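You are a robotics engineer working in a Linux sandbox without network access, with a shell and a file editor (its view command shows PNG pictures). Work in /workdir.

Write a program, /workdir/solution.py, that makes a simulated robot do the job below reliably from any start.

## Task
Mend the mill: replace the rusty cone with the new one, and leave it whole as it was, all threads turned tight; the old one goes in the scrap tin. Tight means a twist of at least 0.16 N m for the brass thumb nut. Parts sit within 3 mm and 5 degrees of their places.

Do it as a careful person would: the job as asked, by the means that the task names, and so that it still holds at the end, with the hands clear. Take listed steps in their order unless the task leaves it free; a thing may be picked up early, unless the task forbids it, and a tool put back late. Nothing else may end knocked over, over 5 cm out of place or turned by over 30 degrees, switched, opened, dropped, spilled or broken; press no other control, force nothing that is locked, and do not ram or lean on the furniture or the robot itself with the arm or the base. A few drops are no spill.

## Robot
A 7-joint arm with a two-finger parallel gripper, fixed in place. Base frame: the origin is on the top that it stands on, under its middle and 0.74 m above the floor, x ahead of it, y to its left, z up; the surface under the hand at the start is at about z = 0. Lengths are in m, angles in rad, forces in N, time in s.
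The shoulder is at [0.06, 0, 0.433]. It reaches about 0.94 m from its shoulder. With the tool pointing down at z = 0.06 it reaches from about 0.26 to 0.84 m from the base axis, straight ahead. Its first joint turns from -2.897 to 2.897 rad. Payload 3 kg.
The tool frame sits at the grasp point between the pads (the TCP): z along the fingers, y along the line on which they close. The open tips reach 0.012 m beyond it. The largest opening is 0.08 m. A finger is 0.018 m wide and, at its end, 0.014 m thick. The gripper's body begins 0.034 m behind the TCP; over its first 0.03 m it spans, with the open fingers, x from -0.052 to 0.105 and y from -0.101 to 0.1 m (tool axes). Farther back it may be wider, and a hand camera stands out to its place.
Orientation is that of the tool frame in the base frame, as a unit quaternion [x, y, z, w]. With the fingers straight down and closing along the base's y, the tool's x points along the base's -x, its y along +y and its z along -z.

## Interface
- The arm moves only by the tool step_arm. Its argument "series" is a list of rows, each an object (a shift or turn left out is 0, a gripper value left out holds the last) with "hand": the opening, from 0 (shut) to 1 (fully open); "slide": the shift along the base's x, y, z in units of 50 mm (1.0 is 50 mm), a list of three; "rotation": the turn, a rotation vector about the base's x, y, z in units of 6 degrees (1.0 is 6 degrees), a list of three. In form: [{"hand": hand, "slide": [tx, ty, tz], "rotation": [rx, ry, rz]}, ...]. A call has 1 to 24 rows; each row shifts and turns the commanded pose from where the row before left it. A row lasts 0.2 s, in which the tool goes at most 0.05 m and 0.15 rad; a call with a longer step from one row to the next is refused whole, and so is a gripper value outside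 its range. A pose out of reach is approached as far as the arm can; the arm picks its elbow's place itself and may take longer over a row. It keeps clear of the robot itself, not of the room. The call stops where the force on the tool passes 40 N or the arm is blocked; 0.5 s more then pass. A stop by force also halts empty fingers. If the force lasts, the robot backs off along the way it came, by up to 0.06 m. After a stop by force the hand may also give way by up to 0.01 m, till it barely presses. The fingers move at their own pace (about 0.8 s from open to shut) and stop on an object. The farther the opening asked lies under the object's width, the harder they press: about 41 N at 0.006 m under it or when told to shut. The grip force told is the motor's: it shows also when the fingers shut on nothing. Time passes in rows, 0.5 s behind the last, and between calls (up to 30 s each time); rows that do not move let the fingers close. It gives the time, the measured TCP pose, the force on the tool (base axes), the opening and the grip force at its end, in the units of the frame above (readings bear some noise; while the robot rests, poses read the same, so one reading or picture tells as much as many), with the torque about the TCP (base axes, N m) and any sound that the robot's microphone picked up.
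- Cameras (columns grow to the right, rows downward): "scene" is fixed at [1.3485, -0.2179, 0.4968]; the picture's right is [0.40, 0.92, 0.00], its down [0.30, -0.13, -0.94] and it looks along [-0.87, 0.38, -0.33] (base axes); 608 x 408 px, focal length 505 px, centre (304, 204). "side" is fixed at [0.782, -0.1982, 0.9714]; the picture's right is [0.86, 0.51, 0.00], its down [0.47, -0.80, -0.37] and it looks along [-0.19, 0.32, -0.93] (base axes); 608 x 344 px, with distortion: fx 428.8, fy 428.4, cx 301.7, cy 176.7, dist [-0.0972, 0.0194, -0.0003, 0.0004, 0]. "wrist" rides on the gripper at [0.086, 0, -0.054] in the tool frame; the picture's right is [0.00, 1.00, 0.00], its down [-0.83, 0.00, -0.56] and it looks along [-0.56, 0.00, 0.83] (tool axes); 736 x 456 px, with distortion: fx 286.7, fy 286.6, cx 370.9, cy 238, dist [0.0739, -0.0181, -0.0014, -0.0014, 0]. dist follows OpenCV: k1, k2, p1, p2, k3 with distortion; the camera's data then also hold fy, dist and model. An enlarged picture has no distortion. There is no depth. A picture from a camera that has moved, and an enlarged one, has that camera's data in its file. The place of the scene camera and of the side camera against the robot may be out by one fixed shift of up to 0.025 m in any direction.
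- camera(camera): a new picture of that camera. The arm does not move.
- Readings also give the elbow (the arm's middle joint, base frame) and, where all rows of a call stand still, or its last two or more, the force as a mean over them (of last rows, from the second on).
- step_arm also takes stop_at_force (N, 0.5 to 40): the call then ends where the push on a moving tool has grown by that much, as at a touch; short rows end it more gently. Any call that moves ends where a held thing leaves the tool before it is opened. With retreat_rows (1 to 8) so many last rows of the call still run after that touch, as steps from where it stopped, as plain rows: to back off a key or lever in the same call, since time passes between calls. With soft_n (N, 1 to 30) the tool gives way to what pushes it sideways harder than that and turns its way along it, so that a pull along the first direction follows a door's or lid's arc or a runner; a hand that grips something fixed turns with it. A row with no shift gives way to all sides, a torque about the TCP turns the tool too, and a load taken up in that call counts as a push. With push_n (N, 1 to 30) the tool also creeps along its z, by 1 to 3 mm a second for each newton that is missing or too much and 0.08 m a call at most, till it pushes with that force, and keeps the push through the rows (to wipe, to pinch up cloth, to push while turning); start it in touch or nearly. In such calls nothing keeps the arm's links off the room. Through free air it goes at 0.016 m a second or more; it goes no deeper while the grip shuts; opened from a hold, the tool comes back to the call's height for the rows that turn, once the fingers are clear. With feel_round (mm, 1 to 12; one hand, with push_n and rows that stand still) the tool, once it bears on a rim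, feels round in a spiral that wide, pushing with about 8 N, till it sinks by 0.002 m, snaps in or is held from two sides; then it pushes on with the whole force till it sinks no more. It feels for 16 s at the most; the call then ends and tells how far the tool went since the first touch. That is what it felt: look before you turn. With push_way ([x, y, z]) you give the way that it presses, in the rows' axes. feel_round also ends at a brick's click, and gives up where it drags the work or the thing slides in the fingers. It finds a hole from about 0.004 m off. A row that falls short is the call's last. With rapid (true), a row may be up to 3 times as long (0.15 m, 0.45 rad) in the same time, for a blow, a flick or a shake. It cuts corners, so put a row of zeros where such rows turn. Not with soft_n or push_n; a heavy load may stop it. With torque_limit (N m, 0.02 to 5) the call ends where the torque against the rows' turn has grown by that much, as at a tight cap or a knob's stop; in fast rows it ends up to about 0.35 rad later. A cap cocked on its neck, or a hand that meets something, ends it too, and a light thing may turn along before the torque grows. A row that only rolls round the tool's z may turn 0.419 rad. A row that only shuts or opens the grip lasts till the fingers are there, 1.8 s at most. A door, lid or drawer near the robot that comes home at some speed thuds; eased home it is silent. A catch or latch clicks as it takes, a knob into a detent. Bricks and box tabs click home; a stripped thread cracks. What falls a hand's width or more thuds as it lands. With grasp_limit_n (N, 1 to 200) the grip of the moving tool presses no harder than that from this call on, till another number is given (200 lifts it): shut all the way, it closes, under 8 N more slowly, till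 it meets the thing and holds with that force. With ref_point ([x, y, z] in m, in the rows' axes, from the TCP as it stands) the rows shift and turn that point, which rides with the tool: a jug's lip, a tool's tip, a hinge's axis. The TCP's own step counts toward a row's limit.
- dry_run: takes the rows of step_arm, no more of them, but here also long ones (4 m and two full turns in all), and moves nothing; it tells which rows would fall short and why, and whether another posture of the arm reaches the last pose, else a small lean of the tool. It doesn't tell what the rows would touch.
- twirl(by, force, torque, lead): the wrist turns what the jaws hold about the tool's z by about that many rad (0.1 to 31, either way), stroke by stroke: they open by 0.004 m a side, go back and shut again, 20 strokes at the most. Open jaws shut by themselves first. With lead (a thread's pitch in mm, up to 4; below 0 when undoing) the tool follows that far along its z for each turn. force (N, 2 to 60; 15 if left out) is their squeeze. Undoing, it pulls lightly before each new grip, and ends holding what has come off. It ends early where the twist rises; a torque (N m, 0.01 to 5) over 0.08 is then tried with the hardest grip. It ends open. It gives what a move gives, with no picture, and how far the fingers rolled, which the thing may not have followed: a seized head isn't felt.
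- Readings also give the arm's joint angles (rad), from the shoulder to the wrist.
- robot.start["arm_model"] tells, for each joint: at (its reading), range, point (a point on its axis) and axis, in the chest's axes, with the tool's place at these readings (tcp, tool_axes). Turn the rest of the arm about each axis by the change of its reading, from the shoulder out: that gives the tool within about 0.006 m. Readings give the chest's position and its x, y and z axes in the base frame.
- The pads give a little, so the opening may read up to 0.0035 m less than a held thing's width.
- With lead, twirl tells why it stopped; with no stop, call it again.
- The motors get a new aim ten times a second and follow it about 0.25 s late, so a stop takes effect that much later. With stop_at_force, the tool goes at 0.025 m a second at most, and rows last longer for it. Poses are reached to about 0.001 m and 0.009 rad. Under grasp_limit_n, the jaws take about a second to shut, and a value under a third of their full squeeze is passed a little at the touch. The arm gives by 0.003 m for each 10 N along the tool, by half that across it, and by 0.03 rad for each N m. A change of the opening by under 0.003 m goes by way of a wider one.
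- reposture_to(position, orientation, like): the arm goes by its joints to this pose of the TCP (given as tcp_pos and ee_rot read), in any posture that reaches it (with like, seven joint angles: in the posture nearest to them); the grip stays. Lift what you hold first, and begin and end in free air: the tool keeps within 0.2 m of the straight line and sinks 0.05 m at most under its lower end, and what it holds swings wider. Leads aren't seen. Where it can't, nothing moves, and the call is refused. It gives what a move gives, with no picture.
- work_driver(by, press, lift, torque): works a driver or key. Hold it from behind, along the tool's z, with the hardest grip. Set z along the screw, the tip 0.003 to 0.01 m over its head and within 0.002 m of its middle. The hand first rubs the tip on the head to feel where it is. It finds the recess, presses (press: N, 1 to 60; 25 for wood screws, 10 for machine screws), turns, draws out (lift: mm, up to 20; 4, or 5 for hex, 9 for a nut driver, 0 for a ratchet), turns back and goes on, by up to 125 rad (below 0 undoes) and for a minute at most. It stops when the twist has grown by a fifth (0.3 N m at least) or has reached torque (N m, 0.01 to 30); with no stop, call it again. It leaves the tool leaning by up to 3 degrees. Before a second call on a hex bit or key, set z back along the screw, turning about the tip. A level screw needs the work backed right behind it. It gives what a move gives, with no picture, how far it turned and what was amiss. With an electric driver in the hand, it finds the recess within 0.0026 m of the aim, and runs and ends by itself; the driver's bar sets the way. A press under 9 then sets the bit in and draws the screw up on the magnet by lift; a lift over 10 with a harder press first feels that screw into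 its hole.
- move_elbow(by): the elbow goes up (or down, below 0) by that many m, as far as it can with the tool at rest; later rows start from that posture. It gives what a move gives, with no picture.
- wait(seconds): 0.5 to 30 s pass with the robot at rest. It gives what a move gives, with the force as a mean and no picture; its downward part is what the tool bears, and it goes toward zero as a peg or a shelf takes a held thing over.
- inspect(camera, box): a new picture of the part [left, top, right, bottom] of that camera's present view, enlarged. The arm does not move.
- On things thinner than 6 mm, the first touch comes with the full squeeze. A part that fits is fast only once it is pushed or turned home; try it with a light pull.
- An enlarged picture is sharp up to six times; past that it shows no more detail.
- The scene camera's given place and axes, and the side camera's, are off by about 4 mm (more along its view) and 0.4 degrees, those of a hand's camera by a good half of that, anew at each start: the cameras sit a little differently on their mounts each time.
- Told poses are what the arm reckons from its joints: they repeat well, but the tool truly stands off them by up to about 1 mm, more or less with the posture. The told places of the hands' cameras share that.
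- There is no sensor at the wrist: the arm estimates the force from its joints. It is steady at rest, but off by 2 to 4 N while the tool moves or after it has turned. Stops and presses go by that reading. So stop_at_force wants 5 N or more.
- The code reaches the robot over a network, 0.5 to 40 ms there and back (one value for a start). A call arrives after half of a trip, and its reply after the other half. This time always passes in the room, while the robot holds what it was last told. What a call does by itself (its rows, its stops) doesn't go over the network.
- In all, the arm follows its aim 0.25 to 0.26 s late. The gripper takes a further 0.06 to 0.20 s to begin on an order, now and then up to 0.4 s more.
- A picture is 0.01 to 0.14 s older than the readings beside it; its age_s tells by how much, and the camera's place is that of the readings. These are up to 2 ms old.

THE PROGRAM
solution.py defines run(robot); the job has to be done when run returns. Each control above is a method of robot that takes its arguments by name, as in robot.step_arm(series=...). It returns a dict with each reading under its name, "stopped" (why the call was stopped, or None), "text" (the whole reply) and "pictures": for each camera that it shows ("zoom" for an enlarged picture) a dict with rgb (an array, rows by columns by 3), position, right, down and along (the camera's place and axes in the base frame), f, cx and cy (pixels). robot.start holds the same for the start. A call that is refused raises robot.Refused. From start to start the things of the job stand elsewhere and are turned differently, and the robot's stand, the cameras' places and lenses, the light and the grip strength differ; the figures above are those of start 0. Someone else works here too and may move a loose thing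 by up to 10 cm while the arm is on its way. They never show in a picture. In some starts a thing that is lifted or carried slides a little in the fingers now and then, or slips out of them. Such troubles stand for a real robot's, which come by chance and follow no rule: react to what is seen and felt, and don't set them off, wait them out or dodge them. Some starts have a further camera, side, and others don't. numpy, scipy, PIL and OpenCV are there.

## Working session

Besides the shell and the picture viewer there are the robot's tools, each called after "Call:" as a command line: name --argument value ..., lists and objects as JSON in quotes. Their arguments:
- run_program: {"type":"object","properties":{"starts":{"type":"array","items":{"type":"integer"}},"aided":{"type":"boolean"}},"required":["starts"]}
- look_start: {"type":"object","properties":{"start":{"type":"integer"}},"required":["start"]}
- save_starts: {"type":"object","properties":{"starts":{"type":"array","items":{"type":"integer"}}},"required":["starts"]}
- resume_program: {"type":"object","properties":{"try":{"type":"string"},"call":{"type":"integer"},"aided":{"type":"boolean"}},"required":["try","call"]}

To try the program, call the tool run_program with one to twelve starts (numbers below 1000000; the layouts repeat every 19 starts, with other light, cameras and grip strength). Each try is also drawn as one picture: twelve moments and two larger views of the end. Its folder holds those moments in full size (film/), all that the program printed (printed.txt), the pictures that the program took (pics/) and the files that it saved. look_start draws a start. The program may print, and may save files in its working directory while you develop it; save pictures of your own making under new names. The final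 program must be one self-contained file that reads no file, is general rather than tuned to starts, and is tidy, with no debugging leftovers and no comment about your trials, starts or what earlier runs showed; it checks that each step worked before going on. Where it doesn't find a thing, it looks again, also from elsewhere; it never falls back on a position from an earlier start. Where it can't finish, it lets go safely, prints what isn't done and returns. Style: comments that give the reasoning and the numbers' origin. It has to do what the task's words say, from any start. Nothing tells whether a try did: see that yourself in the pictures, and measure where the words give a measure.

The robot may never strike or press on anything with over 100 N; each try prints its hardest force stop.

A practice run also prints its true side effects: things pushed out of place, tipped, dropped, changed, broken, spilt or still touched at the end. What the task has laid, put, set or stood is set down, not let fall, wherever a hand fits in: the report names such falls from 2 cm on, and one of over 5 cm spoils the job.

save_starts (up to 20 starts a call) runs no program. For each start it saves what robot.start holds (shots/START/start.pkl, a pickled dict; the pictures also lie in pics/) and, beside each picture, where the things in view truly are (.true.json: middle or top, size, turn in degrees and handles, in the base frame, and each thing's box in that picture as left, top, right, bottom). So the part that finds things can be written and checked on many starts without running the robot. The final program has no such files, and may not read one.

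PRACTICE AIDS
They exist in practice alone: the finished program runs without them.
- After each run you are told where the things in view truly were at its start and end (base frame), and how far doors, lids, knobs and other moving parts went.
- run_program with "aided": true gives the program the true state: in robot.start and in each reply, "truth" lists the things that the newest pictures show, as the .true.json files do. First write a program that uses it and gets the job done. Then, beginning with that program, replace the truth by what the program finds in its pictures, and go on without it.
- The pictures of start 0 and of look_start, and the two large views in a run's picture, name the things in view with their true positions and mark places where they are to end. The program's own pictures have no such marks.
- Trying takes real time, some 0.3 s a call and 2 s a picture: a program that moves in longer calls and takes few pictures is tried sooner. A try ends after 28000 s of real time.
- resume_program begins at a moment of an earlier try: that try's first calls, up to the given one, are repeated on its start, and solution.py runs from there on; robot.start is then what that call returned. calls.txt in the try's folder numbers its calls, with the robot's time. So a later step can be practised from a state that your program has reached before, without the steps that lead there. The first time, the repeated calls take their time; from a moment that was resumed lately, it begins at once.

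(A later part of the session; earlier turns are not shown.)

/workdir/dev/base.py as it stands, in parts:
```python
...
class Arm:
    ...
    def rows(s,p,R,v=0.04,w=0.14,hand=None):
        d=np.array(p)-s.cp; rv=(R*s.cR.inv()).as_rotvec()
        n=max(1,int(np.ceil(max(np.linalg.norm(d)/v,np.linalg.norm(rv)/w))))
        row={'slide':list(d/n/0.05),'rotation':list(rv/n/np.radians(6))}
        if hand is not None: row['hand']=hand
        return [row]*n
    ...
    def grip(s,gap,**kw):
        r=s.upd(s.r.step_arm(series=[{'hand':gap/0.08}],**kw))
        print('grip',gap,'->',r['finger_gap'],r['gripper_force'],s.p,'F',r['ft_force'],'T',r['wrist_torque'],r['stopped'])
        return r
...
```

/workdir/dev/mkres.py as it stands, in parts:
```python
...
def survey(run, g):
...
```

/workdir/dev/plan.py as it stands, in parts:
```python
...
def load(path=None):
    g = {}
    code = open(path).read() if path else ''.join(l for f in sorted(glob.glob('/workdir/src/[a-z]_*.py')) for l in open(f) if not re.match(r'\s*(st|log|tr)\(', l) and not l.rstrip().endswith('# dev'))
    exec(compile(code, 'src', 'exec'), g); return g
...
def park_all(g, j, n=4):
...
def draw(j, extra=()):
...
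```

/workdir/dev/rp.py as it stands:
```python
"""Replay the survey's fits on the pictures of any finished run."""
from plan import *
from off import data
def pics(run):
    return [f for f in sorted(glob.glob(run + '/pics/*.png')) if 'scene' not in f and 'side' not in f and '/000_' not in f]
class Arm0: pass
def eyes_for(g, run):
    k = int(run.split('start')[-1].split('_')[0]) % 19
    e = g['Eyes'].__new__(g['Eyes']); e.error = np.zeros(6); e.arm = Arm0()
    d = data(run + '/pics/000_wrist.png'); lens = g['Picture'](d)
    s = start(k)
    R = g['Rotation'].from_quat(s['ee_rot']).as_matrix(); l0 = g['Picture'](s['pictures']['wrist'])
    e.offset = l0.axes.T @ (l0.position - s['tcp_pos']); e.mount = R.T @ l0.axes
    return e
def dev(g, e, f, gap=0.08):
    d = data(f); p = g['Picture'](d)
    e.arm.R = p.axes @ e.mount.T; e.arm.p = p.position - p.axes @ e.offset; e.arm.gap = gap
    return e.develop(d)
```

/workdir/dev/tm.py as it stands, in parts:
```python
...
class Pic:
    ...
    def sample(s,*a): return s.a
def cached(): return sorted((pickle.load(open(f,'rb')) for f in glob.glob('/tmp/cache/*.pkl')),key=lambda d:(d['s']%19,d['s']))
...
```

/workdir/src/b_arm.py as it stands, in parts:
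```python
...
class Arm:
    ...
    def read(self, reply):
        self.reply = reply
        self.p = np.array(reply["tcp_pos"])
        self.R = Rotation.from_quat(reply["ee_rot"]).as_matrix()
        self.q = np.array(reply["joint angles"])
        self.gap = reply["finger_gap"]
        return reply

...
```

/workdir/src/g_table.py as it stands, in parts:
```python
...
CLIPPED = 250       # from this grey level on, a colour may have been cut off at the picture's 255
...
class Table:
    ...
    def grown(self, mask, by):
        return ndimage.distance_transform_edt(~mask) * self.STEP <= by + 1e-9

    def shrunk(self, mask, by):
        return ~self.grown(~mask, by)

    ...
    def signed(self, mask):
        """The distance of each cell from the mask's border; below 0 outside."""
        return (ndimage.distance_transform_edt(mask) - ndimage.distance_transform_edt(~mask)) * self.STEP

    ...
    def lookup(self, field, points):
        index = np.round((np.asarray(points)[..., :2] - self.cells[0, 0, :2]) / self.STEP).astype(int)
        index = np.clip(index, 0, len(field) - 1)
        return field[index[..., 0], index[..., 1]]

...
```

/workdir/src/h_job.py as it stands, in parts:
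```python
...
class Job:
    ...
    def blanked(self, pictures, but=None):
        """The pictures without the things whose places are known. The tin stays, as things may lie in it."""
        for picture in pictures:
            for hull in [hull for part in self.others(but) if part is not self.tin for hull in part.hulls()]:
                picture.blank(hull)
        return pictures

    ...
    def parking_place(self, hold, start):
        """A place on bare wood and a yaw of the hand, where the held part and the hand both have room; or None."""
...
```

```bash
cd /workdir/dev && cat > t4.py <<'E'
from mkres import *
g=load(); deg=np.radians
j=survey('/workdir/runs/'+sys.argv[1],g); j.kept=[]
print(j.mill, j.tin.foot, j.new.foot)
place=j.parking_place(g['Hold'](j.hopper,j.hopper.grip.lean),j.mill_yaw); print('hopper',place)
j.kept=[g['Solid'](*place[0][:2],0.07,0.047)] if place else []
print(park_all(g,j,3)) if not setattr(j.table,'inland',-j.table.signed(j.table.floor)) else 0
print([p.foot for p in j.parts[:3]])
im=draw(j,[g['ring'](place[0],0.07,60)] if place else [])
a=np.clip(j.table.air*2000,0,255).astype(np.uint8)[20:-20,20:-20][::-1,::-1]
tiles=[cv2.resize(x,(456,456),interpolation=0) for x in (im,np.dstack([a]*3))]
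ps=[cv2.imread(f)[...,::-1] for f in pics('/workdir/runs/'+sys.argv[1])[7:10]]
out=np.vstack([np.hstack(tiles+[np.zeros((456,192,3),np.uint8)]),np.hstack([cv2.resize(p,(368,228)) for p in ps])])
cv2.imwrite('/workdir/m.png',out[...,::-1])
E
python t4.py 089_start9007
```

```text
[0.5007 0.1194 0.    ] [0.75   0.2383 0.    ] [0.686  0.1029 0.    ]
hopper (array([0.6357, 0.0144, 0.    ]), np.float64(-0.01745329251994221))
[(np.float64(0.18062391868188443), np.float64(0.26580067720004025), np.float64(0.01585210460413629)), (np.float64(0.2294558781116753), np.float64(0.286574597618142), np.float64(0.02213005400201058)), None]
[array([0.7557, 0.0444, 0.    ]), array([0.7857, 0.0894, 0.    ]), None]
```

View /workdir/m.png

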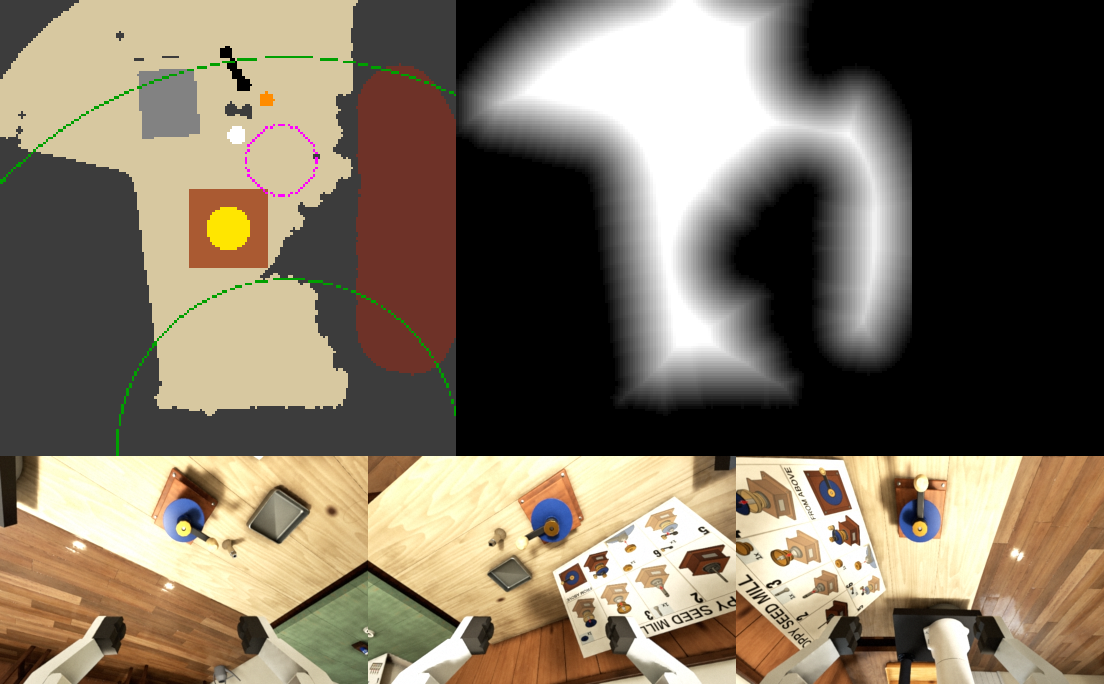

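```bash
cd /workdir/dev && cat tm3.py | head -40; cat > t5.py <<'E'
from mkres import *
g=load(); run='/workdir/runs/'+sys.argv[1]
j=survey(run,g); t=j.table; tin,new=j.tin.foot,j.new.foot; j.tin.foot=j.new.foot=None
ps=j.blanked([dev(g,j.eyes,f) for f in pics(run)[7:10]]); rows=[]
for p in ps:
    rgb=p.sample(t.cells,1.0); r,y=g['tint'](rgb,t.distance<0.22)
    def show(v): return cv2.applyColorMap(np.nan_to_num(np.clip(128+v*800,0,255)).astype(np.uint8),cv2.COLORMAP_JET)[...,::-1]
    clip=np.dstack([(rgb[...,i]>=250)*255 for i in range(3)]).astype(np.uint8)
    rows.append(np.hstack([x[20:-20,20:-20][::-1,::-1] for x in (np.nan_to_num(rgb).astype(np.uint8),show(r),show(y),show(r+y),clip)]))
    for xy in eval(sys.argv[2]): print(xy, np.round(t.lookup(rgb,xy)), 'redder %.3f yellower %.3f'%(t.lookup(r,xy),t.lookup(y,xy)))
cv2.imwrite('/workdir/m.png',cv2.resize(np.vstack(rows),None,fx=1.4,fy=1.4,interpolation=0)[...,::-1])
E
python t5.py 089_start9007 "[(0.5,-0.03),(0.45,-0.05),(0.62,0.02),(0.62,0.18),(0.35,0.1),(0.47,0.36),(0.5,-0.2)]"
```

```text
from tm import *
code = ''.join(l for f in sorted(glob.glob('/workdir/src/[a-z]_*.py')) for l in open(f) if not re.match(r'\s*(st|log|tr)\(', l) and not l.rstrip().endswith('# dev'))
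V={'now':[]}
ref=pickle.load(open('/tmp/ref.pkl','rb'))
def expo(d,mode,rng):
    top=d['top'].astype(np.float32)
    if mode==0: return top
    out=[]
    cast=np.exp(rng.normal(0,0.03,3))
    for a in top:
        gain=rng.uniform(1.0,1.25) if mode==1 else rng.uniform(0.6,1.0)
        if np.nanmean(a[...,0]>250)>0.1: gain=1; 
        out.append(np.where(a>253,a,np.minimum(a*gain*cast,255)))
    return out
def var(name):
    c=code
    for a,b in V[name]:
        assert a in c; c=c.replace(a,b)
    g={}; exec(compile(c,'src','exec'),g); txt=[]
    for mode in (0,1,2):
        rng=np.random.default_rng(mode); R=[]
        for d in cached():
            t=g['Table'](d['mill'],[Pic(a) for a in expo(d,mode,rng)]); r=ref[d['s']%19]; near=t.distance<0.4
            parts=pickle.load(open(SURV[d['s']%19],'rb'))['parts']
            ok=all(t.lookup(t.top,parts[i][0]) for i in (5,6))
            R.append((round(float((r&~t.bare&near).sum()/(r&near).sum()),2),round(float((t.bare&~t.grown(r,0.015)&near).sum()/(r&near).sum()),3),d['s'],ok))
        txt.append('%-8s mode %d lost %2d miss %.3f %s extra %.4f %s'%(name,mode,sum(not r[3] for r in R),np.mean([r[0] for r in R]),[(r[0],r[2]) for r in sorted(R,key=lambda r:-r[0])[:4]],np.mean([r[1] for r in R]),[(r[1],r[2]) for r in sorted(R,key=lambda r:-r[1])[:3]]))
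    return '\n'.join(txt)
if __name__=='__main__':
    import warnings; warnings.simplefilter('ignore')
    with Pool(2) as P: print('\n'.join(P.map(var,sys.argv[1:] or list(V),chunksize=1)))
(0.5, -0.03) [254. 254. 214.] redder -0.087 yellower -0.069
(0.45, -0.05) [254. 254. 236.] redder -0.088 yellower -0.156
(0.62, 0.02) [255. 253. 204.] redder -0.081 yellower -0.025
(0.62, 0.18) [254. 236. 176.] redder -0.033 yellower 0.022
(0.35, 0.1) [255. 255. 217.] redder -0.086 yellower -0.074
(0.47, 0.36) [nan nan nan] redder nan yellower nan
(0.5, -0.2) [196. 140.  88.] redder 0.119 yellower 0.006
(0.5, -0.03) [nan nan nan] redder nan yellower nan
(0.45, -0.05) [nan nan nan] redder nan yellower nan
(0.62, 0.02) [255. 252. 199.] redder -0.071 yellower 0.003
(0.62, 0.18) [nan nan nan] redder nan yellower nan
(0.35, 0.1) [254. 252. 202.] redder -0.073 yellower -0.012
(0.47, 0.36) [109.  58.  33.] redder 0.297 yellower -0.076
(0.5, -0.2) [nan nan nan] redder nan yellower nan
(0.5, -0.03) [254. 254. 213.] redder -0.085 yellower -0.038
(0.45, -0.05) [255. 255. 226.] redder -0.085 yellower -0.094
(0.62, 0.02) [255. 254. 213.] redder -0.083 yellower -0.039
(0.62, 0.18) [nan nan nan] redder nan yellower nan
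(0.35, 0.1) [254. 246. 196.] redder -0.063 yellower -0.006
(0.47, 0.36) [253. 253. 253.] redder -0.086 yellower -0.212
(0.5, -0.2) [176. 122.  79.] redder 0.130 yellower -0.031
```

View /workdir/m.png

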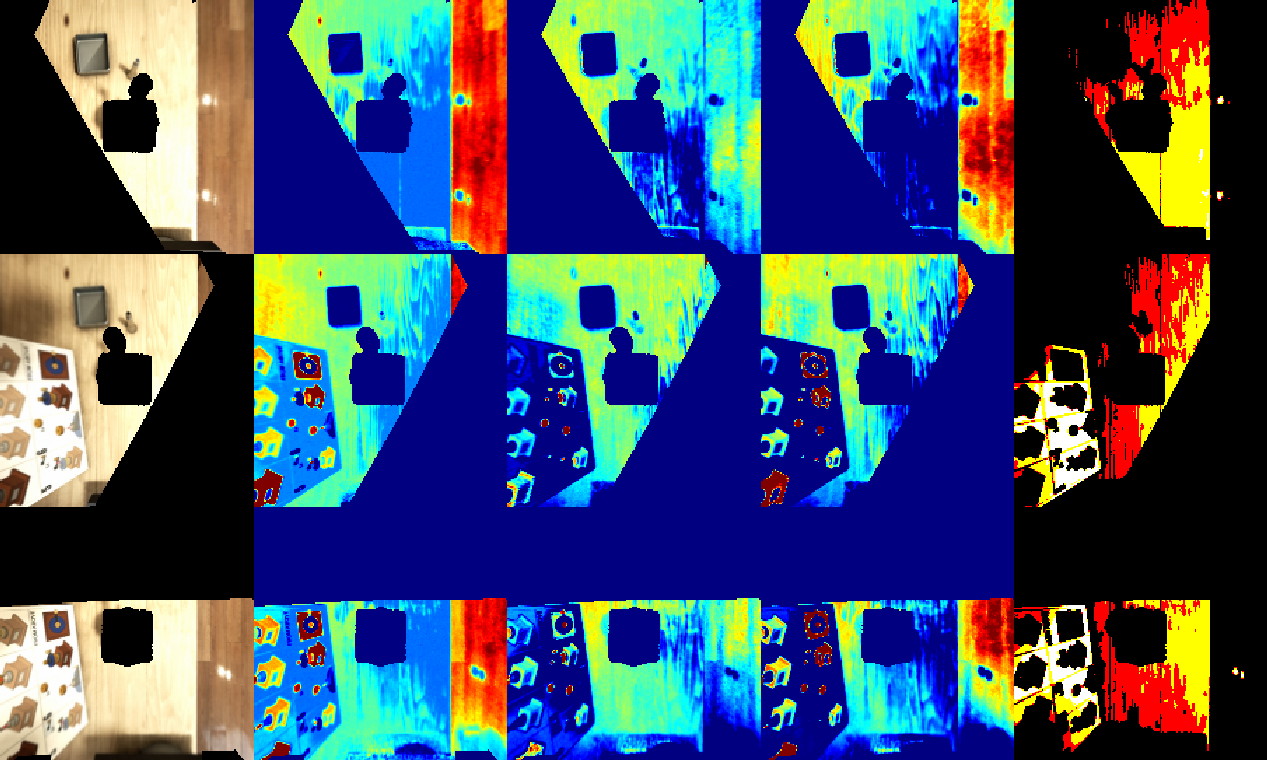

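```bash
cd /workdir/dev && cat tm.py cache.py; ls -la /tmp/ref.pkl /tmp/*cache* 2>/dev/null; grep -n "ref.pkl" *.py | cut -c1-200
```

```text
from rp import *
import os
from multiprocessing import Pool
class Pic:
    def __init__(s,a): s.a=a.astype(np.float32)
    def sample(s,*a): return s.a
def cached(): return sorted((pickle.load(open(f,'rb')) for f in glob.glob('/tmp/cache/*.pkl')),key=lambda d:(d['s']%19,d['s']))
def maps(g,D): return [g['Table'](d['mill'],[Pic(a) for a in d['top']]) for d in D]
if __name__=='__main__':
    g=load(); D=cached(); T=maps(g,D)
    ref={k:np.mean([t.bare for t,d in zip(T,D) if d['s']%19==k],0)>0.5 for k in range(19)}
    if not os.path.exists('/tmp/ref.pkl'): pickle.dump(ref,open('/tmp/ref.pkl','wb'))
    ref=pickle.load(open('/tmp/ref.pkl','rb'))
    R=[]
    for t,d in zip(T,D):
        r=ref[d['s']%19]; near=t.distance<0.4
        R.append((round(float((r&~t.bare&near).sum()/(r&near).sum()),3),round(float((t.bare&~t.grown(r,0.015)&near).sum()/(r&near).sum()),3),d['s'],t,d))
    print('missing',[(r[0],r[2]) for r in sorted(R,key=lambda r:-r[0])[:14]], np.mean([r[0] for r in R]))
    print('extra',[(r[1],r[2]) for r in sorted(R,key=lambda r:-r[1])[:14]], np.mean([r[1] for r in R]))
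    tiles=[]
    for r in sorted(R,key=lambda r:-r[0])[:4]+sorted(R,key=lambda r:-r[1])[:2]:
        t,d=r[3:]; rf=ref[d['s']%19]
        im=np.dstack([t.bare*255,rf*255,t.floor*255])
        tiles+=[np.nan_to_num(a.astype(np.float32))[::-1,::-1] for a in d['top']]+[im[::-1,::-1]]
    sheet(tiles,8,scale=0.8)
from rp import *
from multiprocessing import Pool
import os, json
g=load(); globals().update({k:v for k,v in g.items() if k not in('run',)})
def runs():
    seen={}
    for r in sorted(glob.glob('/workdir/runs/*_start*')):
        if not re.search(r'start\d+$', r): continue
        pat=''.join('z' if 'zoom' in f else 'w' for f in pics(r))
        if pat.startswith('wwwwzzzwww'): seen[int(re.search(r'start(\d+)',r)[1])]=r
    return seen
MED=[]
_med=np.median
def one(item):
    s,run=item; out='/tmp/cache/%d.pkl'%s
    if os.path.exists(out): return
    fs=pics(run); e=eyes_for(g,run); k=s%19
    mill=at(pickle.load(open(SURV[k],'rb'))['mill'],0)
    views=[dev(g,e,f) for f in fs[4:7]]
    src_=open('/workdir/src/f_eyes.py').read()
    res={}
    def med(a,*b,**c):
        v=_med(a,*b,**c); res['m']=v; return 0.0
    np.median=med
    ax=e.calibrate(views,mill+UP*0.174,mill+UP*0.134); m1=res.get('m')
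    if ax is None: np.median=_med; print(s,'no first'); return
    err1=e.error.copy()
    P=[dev(g,e,f) for f in fs[7:10]]
    # near views: the three zooms from lowest
    near=[f for f in fs[10:22] if 'zoom' in f and abs(json.load(open(f.replace('.png','.json')))['position'][2]-0.269)<0.006][:3]
    m2=ax2=None
    if len(near)==3:
        res.clear(); ax2=e.calibrate(views+[dev(g,e,f,0.05) for f in near],at(ax,0.174),at(ax,0.134)); m2=res.get('m')
    np.median=_med
    j=Job(Fake(k)); j.mill=j.body.foot=at(ax,0); d=pickle.load(open(SURV[k],'rb'))
    for part,(foot,yaw) in zip(j.parts[:5],d['parts']): part.foot=j.mill+UP*part.seat; part.yaw=d['yaw']
    j.body.yaw=d['parts'][7][1]; j.blanked(P)
    cells=grid(mill,0.55,0.005)
    pickle.dump(dict(s=s,run=run,mill=mill,m1=m1,m2=m2,ax=ax,ax2=ax2,err1=err1,err=e.error,top=np.array([p.sample(cells,1.0) for p in P],np.float16)),open(out,'wb'))
if __name__=='__main__':
    import json; os.makedirs('/tmp/cache',exist_ok=True)
    with Pool(2) as P: P.map(one,list(runs().items()),chunksize=1)
    D=[pickle.load(open(f,'rb')) for f in glob.glob('/tmp/cache/*.pkl')]
    print(len(D)); print('first',np.round(np.percentile([d['m1'] for d in D],[50,90,99,100]),2))
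    L=sorted([(round(d['m2'],2),d['s'],d['s']%19) for d in D if d['m2']],reverse=True); print(len(L),L[:25],L[len(L)//2])
-rw-r--r-- 1 agent agent 928885 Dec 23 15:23 /tmp/ref.pkl

/tmp/cache:
total 122128
drwxr-xr-x 2 agent agent   4096 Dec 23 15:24 .
drwxrwxrwt 5 root  root    4096 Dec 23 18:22 ..
-rw-r--r-- 1 agent agent 879782 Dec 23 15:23 100.pkl
-rw-r--r-- 1 agent agent 879784 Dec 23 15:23 1001.pkl
-rw-r--r-- 1 agent agent 879784 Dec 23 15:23 1002.pkl
-rw-r--r-- 1 agent agent 879784 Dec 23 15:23 1003.pkl
-rw-r--r-- 1 agent agent 879784 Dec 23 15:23 1004.pkl
-rw-r--r-- 1 agent agent 879784 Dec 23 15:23 1005.pkl
-rw-r--r-- 1 agent agent 879782 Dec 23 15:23 101.pkl
-rw-r--r-- 1 agent agent 879782 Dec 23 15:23 102.pkl
-rw-r--r-- 1 agent agent 879782 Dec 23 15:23 103.pkl
-rw-r--r-- 1 agent agent 879782 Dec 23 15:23 104.pkl
-rw-r--r-- 1 agent agent 879782 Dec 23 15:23 105.pkl
-rw-r--r-- 1 agent agent 879782 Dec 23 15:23 106.pkl
-rw-r--r-- 1 agent agent 879782 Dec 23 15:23 108.pkl
-rw-r--r-- 1 agent agent 879781 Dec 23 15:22 19.pkl
-rw-r--r-- 1 agent agent 879780 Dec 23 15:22 2.pkl
-rw-r--r-- 1 agent agent 879781 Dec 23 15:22 20.pkl
-rw-r--r-- 1 agent agent 879782 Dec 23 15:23 200.pkl
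-rw-r--r-- 1 agent agent 879782 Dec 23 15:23 201.pkl
-rw-r--r-- 1 agent agent 879782 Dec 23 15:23 202.pkl
-rw-r--r-- 1 agent agent 879782 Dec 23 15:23 203.pkl
-rw-r--r-- 1 agent agent 879782 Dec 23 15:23 204.pkl
-rw-r--r-- 1 agent agent 879782 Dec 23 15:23 205.pkl
-rw-r--r-- 1 agent agent 879782 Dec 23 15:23 206.pkl
-rw-r--r-- 1 agent agent 879782 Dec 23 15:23 207.pkl
-rw-r--r-- 1 agent agent 879782 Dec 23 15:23 208.pkl
-rw-r--r-- 1 agent agent 879782 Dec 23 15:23 209.pkl
-rw-r--r-- 1 agent agent 879781 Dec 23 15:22 21.pkl
-rw-r--r-- 1 agent agent 879782 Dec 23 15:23 210.pkl
-rw-r--r-- 1 agent agent 879782 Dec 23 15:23 211.pkl
-rw-r--r-- 1 agent agent 879782 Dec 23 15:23 212.pkl
-rw-r--r-- 1 agent agent 879782 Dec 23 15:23 213.pkl
-rw-r--r-- 1 agent agent 879782 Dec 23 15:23 214.pkl
-rw-r--r-- 1 agent agent 879782 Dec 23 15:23 215.pkl
-rw-r--r-- 1 agent agent 879782 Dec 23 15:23 216.pkl
-rw-r--r-- 1 agent agent 879782 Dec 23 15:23 217.pkl
-rw-r--r-- 1 agent agent 879782 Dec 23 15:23 218.pkl
-rw-r--r-- 1 agent agent 879781 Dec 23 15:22 22.pkl
-rw-r--r-- 1 agent agent 879781 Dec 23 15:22 23.pkl
-rw-r--r-- 1 agent agent 879781 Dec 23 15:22 24.pkl
-rw-r--r-- 1 agent agent 879781 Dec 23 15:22 25.pkl
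-rw-r--r-- 1 agent agent 879781 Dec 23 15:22 26.pkl
-rw-r--r-- 1 agent agent 879781 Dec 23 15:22 27.pkl
-rw-r--r-- 1 agent agent 879781 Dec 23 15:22 28.pkl
-rw-r--r-- 1 agent agent 879781 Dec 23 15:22 29.pkl
-rw-r--r-- 1 agent agent 879781 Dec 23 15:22 30.pkl
-rw-r--r-- 1 agent agent 879781 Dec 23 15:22 31.pkl
-rw-r--r-- 1 agent agent 879784 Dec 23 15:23 3101.pkl
-rw-r--r-- 1 agent agent 879784 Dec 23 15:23 3102.pkl
-rw-r--r-- 1 agent agent 879784 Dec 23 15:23 3103.pkl
-rw-r--r-- 1 agent agent 879784 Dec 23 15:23 3104.pkl
-rw-r--r-- 1 agent agent 879784 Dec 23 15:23 3105.pkl
-rw-r--r-- 1 agent agent 879784 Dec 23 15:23 3106.pkl
-rw-r--r-- 1 agent agent 879784 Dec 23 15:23 3107.pkl
-rw-r--r-- 1 agent agent 879784 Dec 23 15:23 3108.pkl
-rw-r--r-- 1 agent agent 879784 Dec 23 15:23 3109.pkl
-rw-r--r-- 1 agent agent 879784 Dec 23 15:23 3110.pkl
-rw-r--r-- 1 agent agent 879784 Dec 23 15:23 3111.pkl
-rw-r--r-- 1 agent agent 879784 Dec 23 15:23 3112.pkl
-rw-r--r-- 1 agent agent 879781 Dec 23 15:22 32.pkl
-rw-r--r-- 1 agent agent 879781 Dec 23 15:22 33.pkl
-rw-r--r-- 1 agent agent 879781 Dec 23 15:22 34.pkl
-rw-r--r-- 1 agent agent 879781 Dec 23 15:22 35.pkl
-rw-r--r-- 1 agent agent 879781 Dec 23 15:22 36.pkl
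-rw-r--r-- 1 agent agent 879781 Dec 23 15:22 37.pkl
-rw-r--r-- 1 agent agent 879784 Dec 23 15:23 4201.pkl
-rw-r--r-- 1 agent agent 879784 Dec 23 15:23 4202.pkl
-rw-r--r-- 1 agent agent 879784 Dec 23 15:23 4203.pkl
-rw-r--r-- 1 agent agent 879784 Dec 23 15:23 4204.pkl
-rw-r--r-- 1 agent agent 879784 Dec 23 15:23 4205.pkl
-rw-r--r-- 1 agent agent 879784 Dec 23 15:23 4206.pkl
-rw-r--r-- 1 agent agent 879784 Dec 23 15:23 4207.pkl
-rw-r--r-- 1 agent agent 879784 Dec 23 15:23 4208.pkl
-rw-r--r-- 1 agent agent 879784 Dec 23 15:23 4209.pkl
-rw-r--r-- 1 agent agent 879784 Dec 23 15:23 4210.pkl
-rw-r--r-- 1 agent agent 879784 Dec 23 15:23 4211.pkl
-rw-r--r-- 1 agent agent 879784 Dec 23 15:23 4212.pkl
-rw-r--r-- 1 agent agent 879781 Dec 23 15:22 45.pkl
-rw-r--r-- 1 agent agent 879781 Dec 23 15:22 46.pkl
-rw-r--r-- 1 agent agent 879781 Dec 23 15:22 48.pkl
-rw-r--r-- 1 agent agent 879781 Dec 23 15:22 49.pkl
-rw-r--r-- 1 agent agent 879784 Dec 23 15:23 5302.pkl
-rw-r--r-- 1 agent agent 879784 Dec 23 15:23 5303.pkl
-rw-r--r-- 1 agent agent 879784 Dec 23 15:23 5304.pkl
-rw-r--r-- 1 agent agent 879784 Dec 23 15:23 5305.pkl
-rw-r--r-- 1 agent agent 879784 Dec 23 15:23 5306.pkl
-rw-r--r-- 1 agent agent 879784 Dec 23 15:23 5307.pkl
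-rw-r--r-- 1 agent agent 879784 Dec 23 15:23 5308.pkl
-rw-r--r-- 1 agent agent 879784 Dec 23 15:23 5310.pkl
-rw-r--r-- 1 agent agent 879784 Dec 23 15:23 5311.pkl
-rw-r--r-- 1 agent agent 879784 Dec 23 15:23 5312.pkl
-rw-r--r-- 1 agent agent 879784 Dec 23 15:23 5313.pkl
-rw-r--r-- 1 agent agent 879784 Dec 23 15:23 5314.pkl
-rw-r--r-- 1 agent agent 879784 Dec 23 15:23 5315.pkl
-rw-r--r-- 1 agent agent 879784 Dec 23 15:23 5316.pkl
-rw-r--r-- 1 agent agent 879784 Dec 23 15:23 5317.pkl
-rw-r--r-- 1 agent agent 879784 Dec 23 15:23 5318.pkl
-rw-r--r-- 1 agent agent 879784 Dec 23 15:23 5319.pkl
-rw-r--r-- 1 agent agent 879718 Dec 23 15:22 57.pkl
-rw-r--r-- 1 agent agent 879781 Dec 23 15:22 58.pkl
-rw-r--r-- 1 agent agent 879781 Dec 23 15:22 59.pkl
-rw-r--r-- 1 agent agent 879781 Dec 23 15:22 60.pkl
-rw-r--r-- 1 agent agent 879781 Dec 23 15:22 61.pkl
-rw-r--r-- 1 agent agent 879781 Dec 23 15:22 62.pkl
-rw-r--r-- 1 agent agent 879781 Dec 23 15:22 63.pkl
-rw-r--r-- 1 agent agent 879781 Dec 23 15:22 64.pkl
-rw-r--r-- 1 agent agent 879784 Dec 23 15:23 6401.pkl
-rw-r--r-- 1 agent agent 879784 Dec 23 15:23 6404.pkl
-rw-r--r-- 1 agent agent 879784 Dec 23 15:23 6407.pkl
-rw-r--r-- 1 agent agent 879784 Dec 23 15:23 6410.pkl
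-rw-r--r-- 1 agent agent 879784 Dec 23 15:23 6413.pkl
-rw-r--r-- 1 agent agent 879781 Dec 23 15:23 65.pkl
-rw-r--r-- 1 agent agent 879781 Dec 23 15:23 66.pkl
-rw-r--r-- 1 agent agent 879781 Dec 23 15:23 67.pkl
-rw-r--r-- 1 agent agent 879781 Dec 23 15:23 68.pkl
-rw-r--r-- 1 agent agent 879781 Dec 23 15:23 69.pkl
-rw-r--r-- 1 agent agent 879781 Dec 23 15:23 70.pkl
-rw-r--r-- 1 agent agent 879784 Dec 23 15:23 7001.pkl
-rw-r--r-- 1 agent agent 879784 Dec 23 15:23 7002.pkl
-rw-r--r-- 1 agent agent 879784 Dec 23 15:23 7003.pkl
-rw-r--r-- 1 agent agent 879784 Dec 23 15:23 7004.pkl
-rw-r--r-- 1 agent agent 879784 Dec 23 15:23 7005.pkl
-rw-r--r-- 1 agent agent 879784 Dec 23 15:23 7006.pkl
-rw-r--r-- 1 agent agent 879784 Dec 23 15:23 7007.pkl
-rw-r--r-- 1 agent agent 879784 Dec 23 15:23 7008.pkl
-rw-r--r-- 1 agent agent 879784 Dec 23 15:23 7009.pkl
-rw-r--r-- 1 agent agent 879784 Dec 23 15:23 7010.pkl
-rw-r--r-- 1 agent agent 879784 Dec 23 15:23 7011.pkl
-rw-r--r-- 1 agent agent 879721 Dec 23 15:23 7012.pkl
-rw-r--r-- 1 agent agent 879781 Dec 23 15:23 71.pkl
-rw-r--r-- 1 agent agent 879781 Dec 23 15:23 72.pkl
-rw-r--r-- 1 agent agent 879781 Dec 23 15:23 73.pkl
-rw-r--r-- 1 agent agent 879781 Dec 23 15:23 74.pkl
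-rw-r--r-- 1 agent agent 879781 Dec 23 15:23 75.pkl
-rw-r--r-- 1 agent agent 879781 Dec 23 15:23 76.pkl
-rw-r--r-- 1 agent agent 879781 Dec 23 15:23 81.pkl
-rw-r--r-- 1 agent agent 879781 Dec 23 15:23 85.pkl
-rw-r--r-- 1 agent agent 879781 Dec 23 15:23 87.pkl
-rw-r--r-- 1 agent agent 879781 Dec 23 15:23 89.pkl
-rw-r--r-- 1 agent agent 879781 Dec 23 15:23 93.pkl
-rw-r--r-- 1 agent agent 879781 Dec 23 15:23 95.pkl
-rw-r--r-- 1 agent agent 879781 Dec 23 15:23 97.pkl
-rw-r--r-- 1 agent agent 879781 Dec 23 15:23 99.pkl
tm.py:12:    if not os.path.exists('/tmp/ref.pkl'): pickle.dump(ref,open('/tmp/ref.pkl','wb'))
tm.py:13:    ref=pickle.load(open('/tmp/ref.pkl','rb'))
tm2.py:24:ref=pickle.load(open('/tmp/ref.pkl','rb'))
tm3.py:4:ref=pickle.load(open('/tmp/ref.pkl','rb'))
v3.py:2:g=load(); ref=pickle.load(open('/tmp/ref.pkl','rb')); D={d['s']:d for d in cached()}
```

```bash
cd /workdir/dev && export OMP_NUM_THREADS=1 OPENBLAS_NUM_THREADS=1; timeout 300 python cache.py 2>&1 | tail -3 | cut -c1-300; cat > t6.py <<'E'
from tm import *
import warnings; warnings.simplefilter('ignore')
g=load(); ref=pickle.load(open('/tmp/ref.pkl','rb')); D=cached(); T=g['Table'].__new__(g['Table'])
W=[];Pp=[]
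for d in D:
    r=ref[d['s']%19]; dist=np.linalg.norm(g['grid'](d['mill'],0.55,0.005)-d['mill'],axis=-1); near=dist<0.4
    for k,a in enumerate(d['top'].astype(np.float32)):
        rd,ye=g['tint'](a,dist<0.22); G=(a[...,1]>=250)&near
        w=G&T.shrunk(r,0.015); p=G&~T.grown(r,0.015)
        if w.sum()>150: W.append((d['s'],k,int(w.sum()),np.round(np.percentile(a[...,2][w],[5,50,90,99])),np.round(np.percentile(ye[w],[1,10,50]),2)))
        if p.sum()>100: Pp.append((d['s'],k,int(p.sum()),np.round(np.percentile(a[...,2][p],[1,10,50])),np.round(np.percentile(ye[p],[50,90,99]),2)))
print(len(D)); print('wood'); [print(*x) for x in sorted(W,key=lambda x:-x[2])[:22]]
print('paper',len(Pp)); [print(*x) for x in sorted(Pp,key=lambda x:-x[4][0])[:22]]
E
python t6.py
```

```text
167
first [0.36 0.55 0.76 0.93]
165 [(np.float64(1.02), 7010, 18), (np.float64(0.74), 208, 18), (np.float64(0.73), 1001, 13), (np.float64(0.69), 207, 17), (np.float64(0.69), 72, 15), (np.float64(0.67), 5318, 17), (np.float64(0.66), 9005, 18), (np.float64(0.66), 5317, 16), (np.float64(0.65), 7007, 15), (np.float64(0.65), 85, 9), (n
167
wood
9007 0 4046 [201. 222. 240. 249.] [-0.21 -0.17 -0.1 ]
7012 0 3444 [206. 222. 241. 250.] [-0.16 -0.13 -0.05]
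67 0 2158 [232. 244. 254. 255.] [-0.06 -0.06 -0.02]
9007 2 1995 [201. 217. 229. 236.] [-0.14 -0.11 -0.06]
67 2 1785 [232. 245. 254. 255.] [-0.07 -0.07 -0.03]
67 1 1462 [224. 236. 250. 255.] [-0.07 -0.06 -0.  ]
9007 1 1393 [196. 206. 221. 235.] [-0.15 -0.09 -0.02]
3101 0 908 [228. 236. 245. 251.] [-0.07 -0.04 -0.01]
8010 2 874 [214. 220. 227. 234.] [-0.06 -0.03 -0.  ]
9003 0 756 [212. 219. 226. 230.] [-0.05 -0.03 -0.01]
3103 0 499 [205. 211. 216. 221.] [-0.06 -0.04 -0.02]
62 2 460 [214. 218. 225. 232.] [-0.05 -0.03 -0.01]
60 2 270 [213. 216. 221. 225.] [-0.04 -0.02 -0.01]
paper 116
8007 0 359 [244. 245. 247.] [-0.02 -0.02 -0.02]
3101 2 655 [251. 253. 254.] [-0.03 -0.03 -0.03]
7009 2 952 [243. 245. 248.] [-0.03 -0.03 -0.03]
7010 2 203 [242. 242. 244.] [-0.03 -0.02 -0.02]
2 2 173 [243. 244. 245.] [-0.04 -0.04 -0.04]
3101 1 715 [251. 252. 254.] [-0.04 -0.03 -0.03]
8003 1 196 [242. 242. 244.] [-0.04 -0.03 -0.03]
4204 2 554 [251. 253. 255.] [-0.04 -0.03 -0.03]
64 2 477 [247. 248. 253.] [-0.04 -0.03 -0.03]
46 2 372 [244. 245. 246.] [-0.04 -0.03 -0.03]
1001 2 401 [243. 245. 248.] [-0.04 -0.04 -0.03]
3110 1 233 [239. 240. 242.] [-0.04 -0.03 -0.03]
57 2 669 [236. 238. 243.] [-0.05 -0.04 -0.04]
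20 2 714 [229. 231. 236.] [-0.05 -0.05 -0.05]
4202 2 862 [241. 242. 245.] [-0.05 -0.05 -0.05]
27 2 228 [237. 238. 239.] [-0.05 -0.04 -0.04]
65 1 357 [241. 241. 242.] [-0.05 -0.04 -0.04]
66 2 669 [241. 242. 244.] [-0.05 -0.05 -0.04]
5310 1 860 [245. 247. 250.] [-0.05 -0.04 -0.04]
7003 2 841 [247. 250. 254.] [-0.05 -0.04 -0.04]
4211 2 205 [239. 240. 242.] [-0.05 -0.05 -0.05]
70 1 433 [236. 237. 239.] [-0.05 -0.04 -0.04]
```

```bash
cd /workdir/dev && export OMP_NUM_THREADS=1 OPENBLAS_NUM_THREADS=1; python - <<'E'
from rp import *
g=load(); run='/workdir/runs/089_start9007'; e=eyes_for(g,run)
for f in pics(run)[:16]:
    p=dev(g,e,f); c=p.sample(np.array([[[0.56,0.0,0],[0.5,-0.02,0],[0.62,0.17,0]]]),3.0)[0]
    print(f[-13:],np.round(p.position,2),'mean %.0f'%np.nanmean(p.rgb),np.round(c).tolist())
E
python - <<'E'
s=open('tm3.py').read()
s=s.replace("V={'now':[]}","""A="            wood, red = wood + alike,"
def glare(blue,dark,size): return [(A,"            alike |= (rgb[..., 1] >= CLIPPED) & (rgb[..., 2] < %d) & ~self.grown(rgb[..., 1] < %d, %g)\\n"%(blue,dark,size)+A)]
V={'now':[],'a':glare(228,0,0.001),'b':glare(250,190,0.025),'c':glare(242,190,0.025),'d':glare(256,190,0.035)}""")
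s=s.replace("for mode in (0,1,2)","for mode in (0,1)")
open('tm4.py','w').write(s)
E
time timeout 560 python tm4.py
```

```text
001_wrist.png [0.35 0.22 0.47] mean 159 [[234.0, 227.0, 196.0], [254.0, 249.0, 202.0], [249.0, 225.0, 173.0]]
004_wrist.png [0.37 0.28 0.46] mean 164 [[184.0, 187.0, 152.0], [254.0, 254.0, 217.0], [255.0, 249.0, 196.0]]
006_wrist.png [0.41 0.13 0.46] mean 154 [[nan, nan, nan], [nan, nan, nan], [254.0, 236.0, 181.0]]
009_wrist.png [0.52 0.24 0.47] mean 153 [[254.0, 247.0, 202.0], [254.0, 244.0, 199.0], [nan, nan, nan]]
/013_zoom.png [0.58 0.12 0.34] mean 168 [[nan, nan, nan], [254.0, 254.0, 209.0], [nan, nan, nan]]
/016_zoom.png [0.46 0.05 0.34] mean 150 [[nan, nan, nan], [nan, nan, nan], [66.0, 63.0, 54.0]]
/018_zoom.png [0.45 0.19 0.34] mean 163 [[254.0, 235.0, 102.0], [254.0, 242.0, 195.0], [254.0, 235.0, 186.0]]
022_wrist.png [0.46 0.19 0.47] mean 157 [[254.0, 254.0, 209.0], [254.0, 254.0, 214.0], [254.0, 251.0, 199.0]]
024_wrist.png [0.46 0.04 0.47] mean 170 [[254.0, 254.0, 205.0], [nan, nan, nan], [240.0, 214.0, 157.0]]
026_wrist.png [0.59 0.12 0.47] mean 158 [[254.0, 254.0, 217.0], [254.0, 254.0, 213.0], [254.0, 253.0, 200.0]]
/033_zoom.png [0.6  0.19 0.35] mean 169 [[nan, nan, nan], [nan, nan, nan], [nan, nan, nan]]
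/035_zoom.png [0.6  0.09 0.35] mean 193 [[nan, nan, nan], [nan, nan, nan], [nan, nan, nan]]
/041_zoom.png [0.46 0.19 0.27] mean 148 [[127.0, 75.0, 14.0], [116.0, 144.0, 205.0], [253.0, 233.0, 184.0]]
/044_zoom.png [0.46 0.04 0.27] mean 139 [[nan, nan, nan], [nan, nan, nan], [36.0, 69.0, 144.0]]
/046_zoom.png [0.59 0.12 0.27] mean 157 [[nan, nan, nan], [255.0, 249.0, 203.0], [nan, nan, nan]]
now      mode 0 lost  0 miss 0.014 [(0.18, 5309), (0.14, 9007), (0.12, 67), (0.06, 5308)] extra 0.0039 [(0.034, 9012), (0.022, 7010), (0.021, 8007)]
now      mode 1 lost  0 miss 0.034 [(0.31, 201), (0.23, 7005), (0.19, 5309), (0.16, 8004)] extra 0.0049 [(0.051, 67), (0.023, 32), (0.022, 202)]
a        mode 0 lost  0 miss 0.014 [(0.18, 5309), (0.12, 67), (0.06, 5308), (0.06, 4207)] extra 0.0039 [(0.034, 9012), (0.022, 7010), (0.021, 8007)]
a        mode 1 lost  0 miss 0.032 [(0.31, 201), (0.2, 7005), (0.19, 5309), (0.16, 5308)] extra 0.0052 [(0.051, 67), (0.023, 32), (0.022, 202)]
b        mode 0 lost  0 miss 0.014 [(0.18, 5309), (0.12, 67), (0.06, 5308), (0.06, 4207)] extra 0.0039 [(0.034, 9012), (0.022, 7010), (0.021, 8007)]
b        mode 1 lost  0 miss 0.030 [(0.21, 201), (0.21, 7005), (0.19, 5309), (0.16, 5308)] extra 0.0050 [(0.051, 67), (0.023, 32), (0.023, 70)]
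c        mode 0 lost  0 miss 0.014 [(0.18, 5309), (0.12, 67), (0.06, 5308), (0.06, 4207)] extra 0.0039 [(0.034, 9012), (0.022, 7010), (0.021, 8007)]
c        mode 1 lost  0 miss 0.031 [(0.26, 201), (0.21, 7005), (0.19, 5309), (0.16, 5308)] extra 0.0049 [(0.051, 67), (0.023, 32), (0.022, 202)]
d        mode 0 lost  0 miss 0.013 [(0.18, 5309), (0.09, 67), (0.06, 5308), (0.06, 4207)] extra 0.0039 [(0.034, 9012), (0.022, 7010), (0.021, 8007)]
d        mode 1 lost  0 miss 0.031 [(0.22, 201), (0.22, 7005), (0.19, 5309), (0.16, 5308)] extra 0.0049 [(0.051, 67), (0.023, 32), (0.022, 202)]
real	0m34.020s
user	0m55.705s
sys	0m1.178s
```

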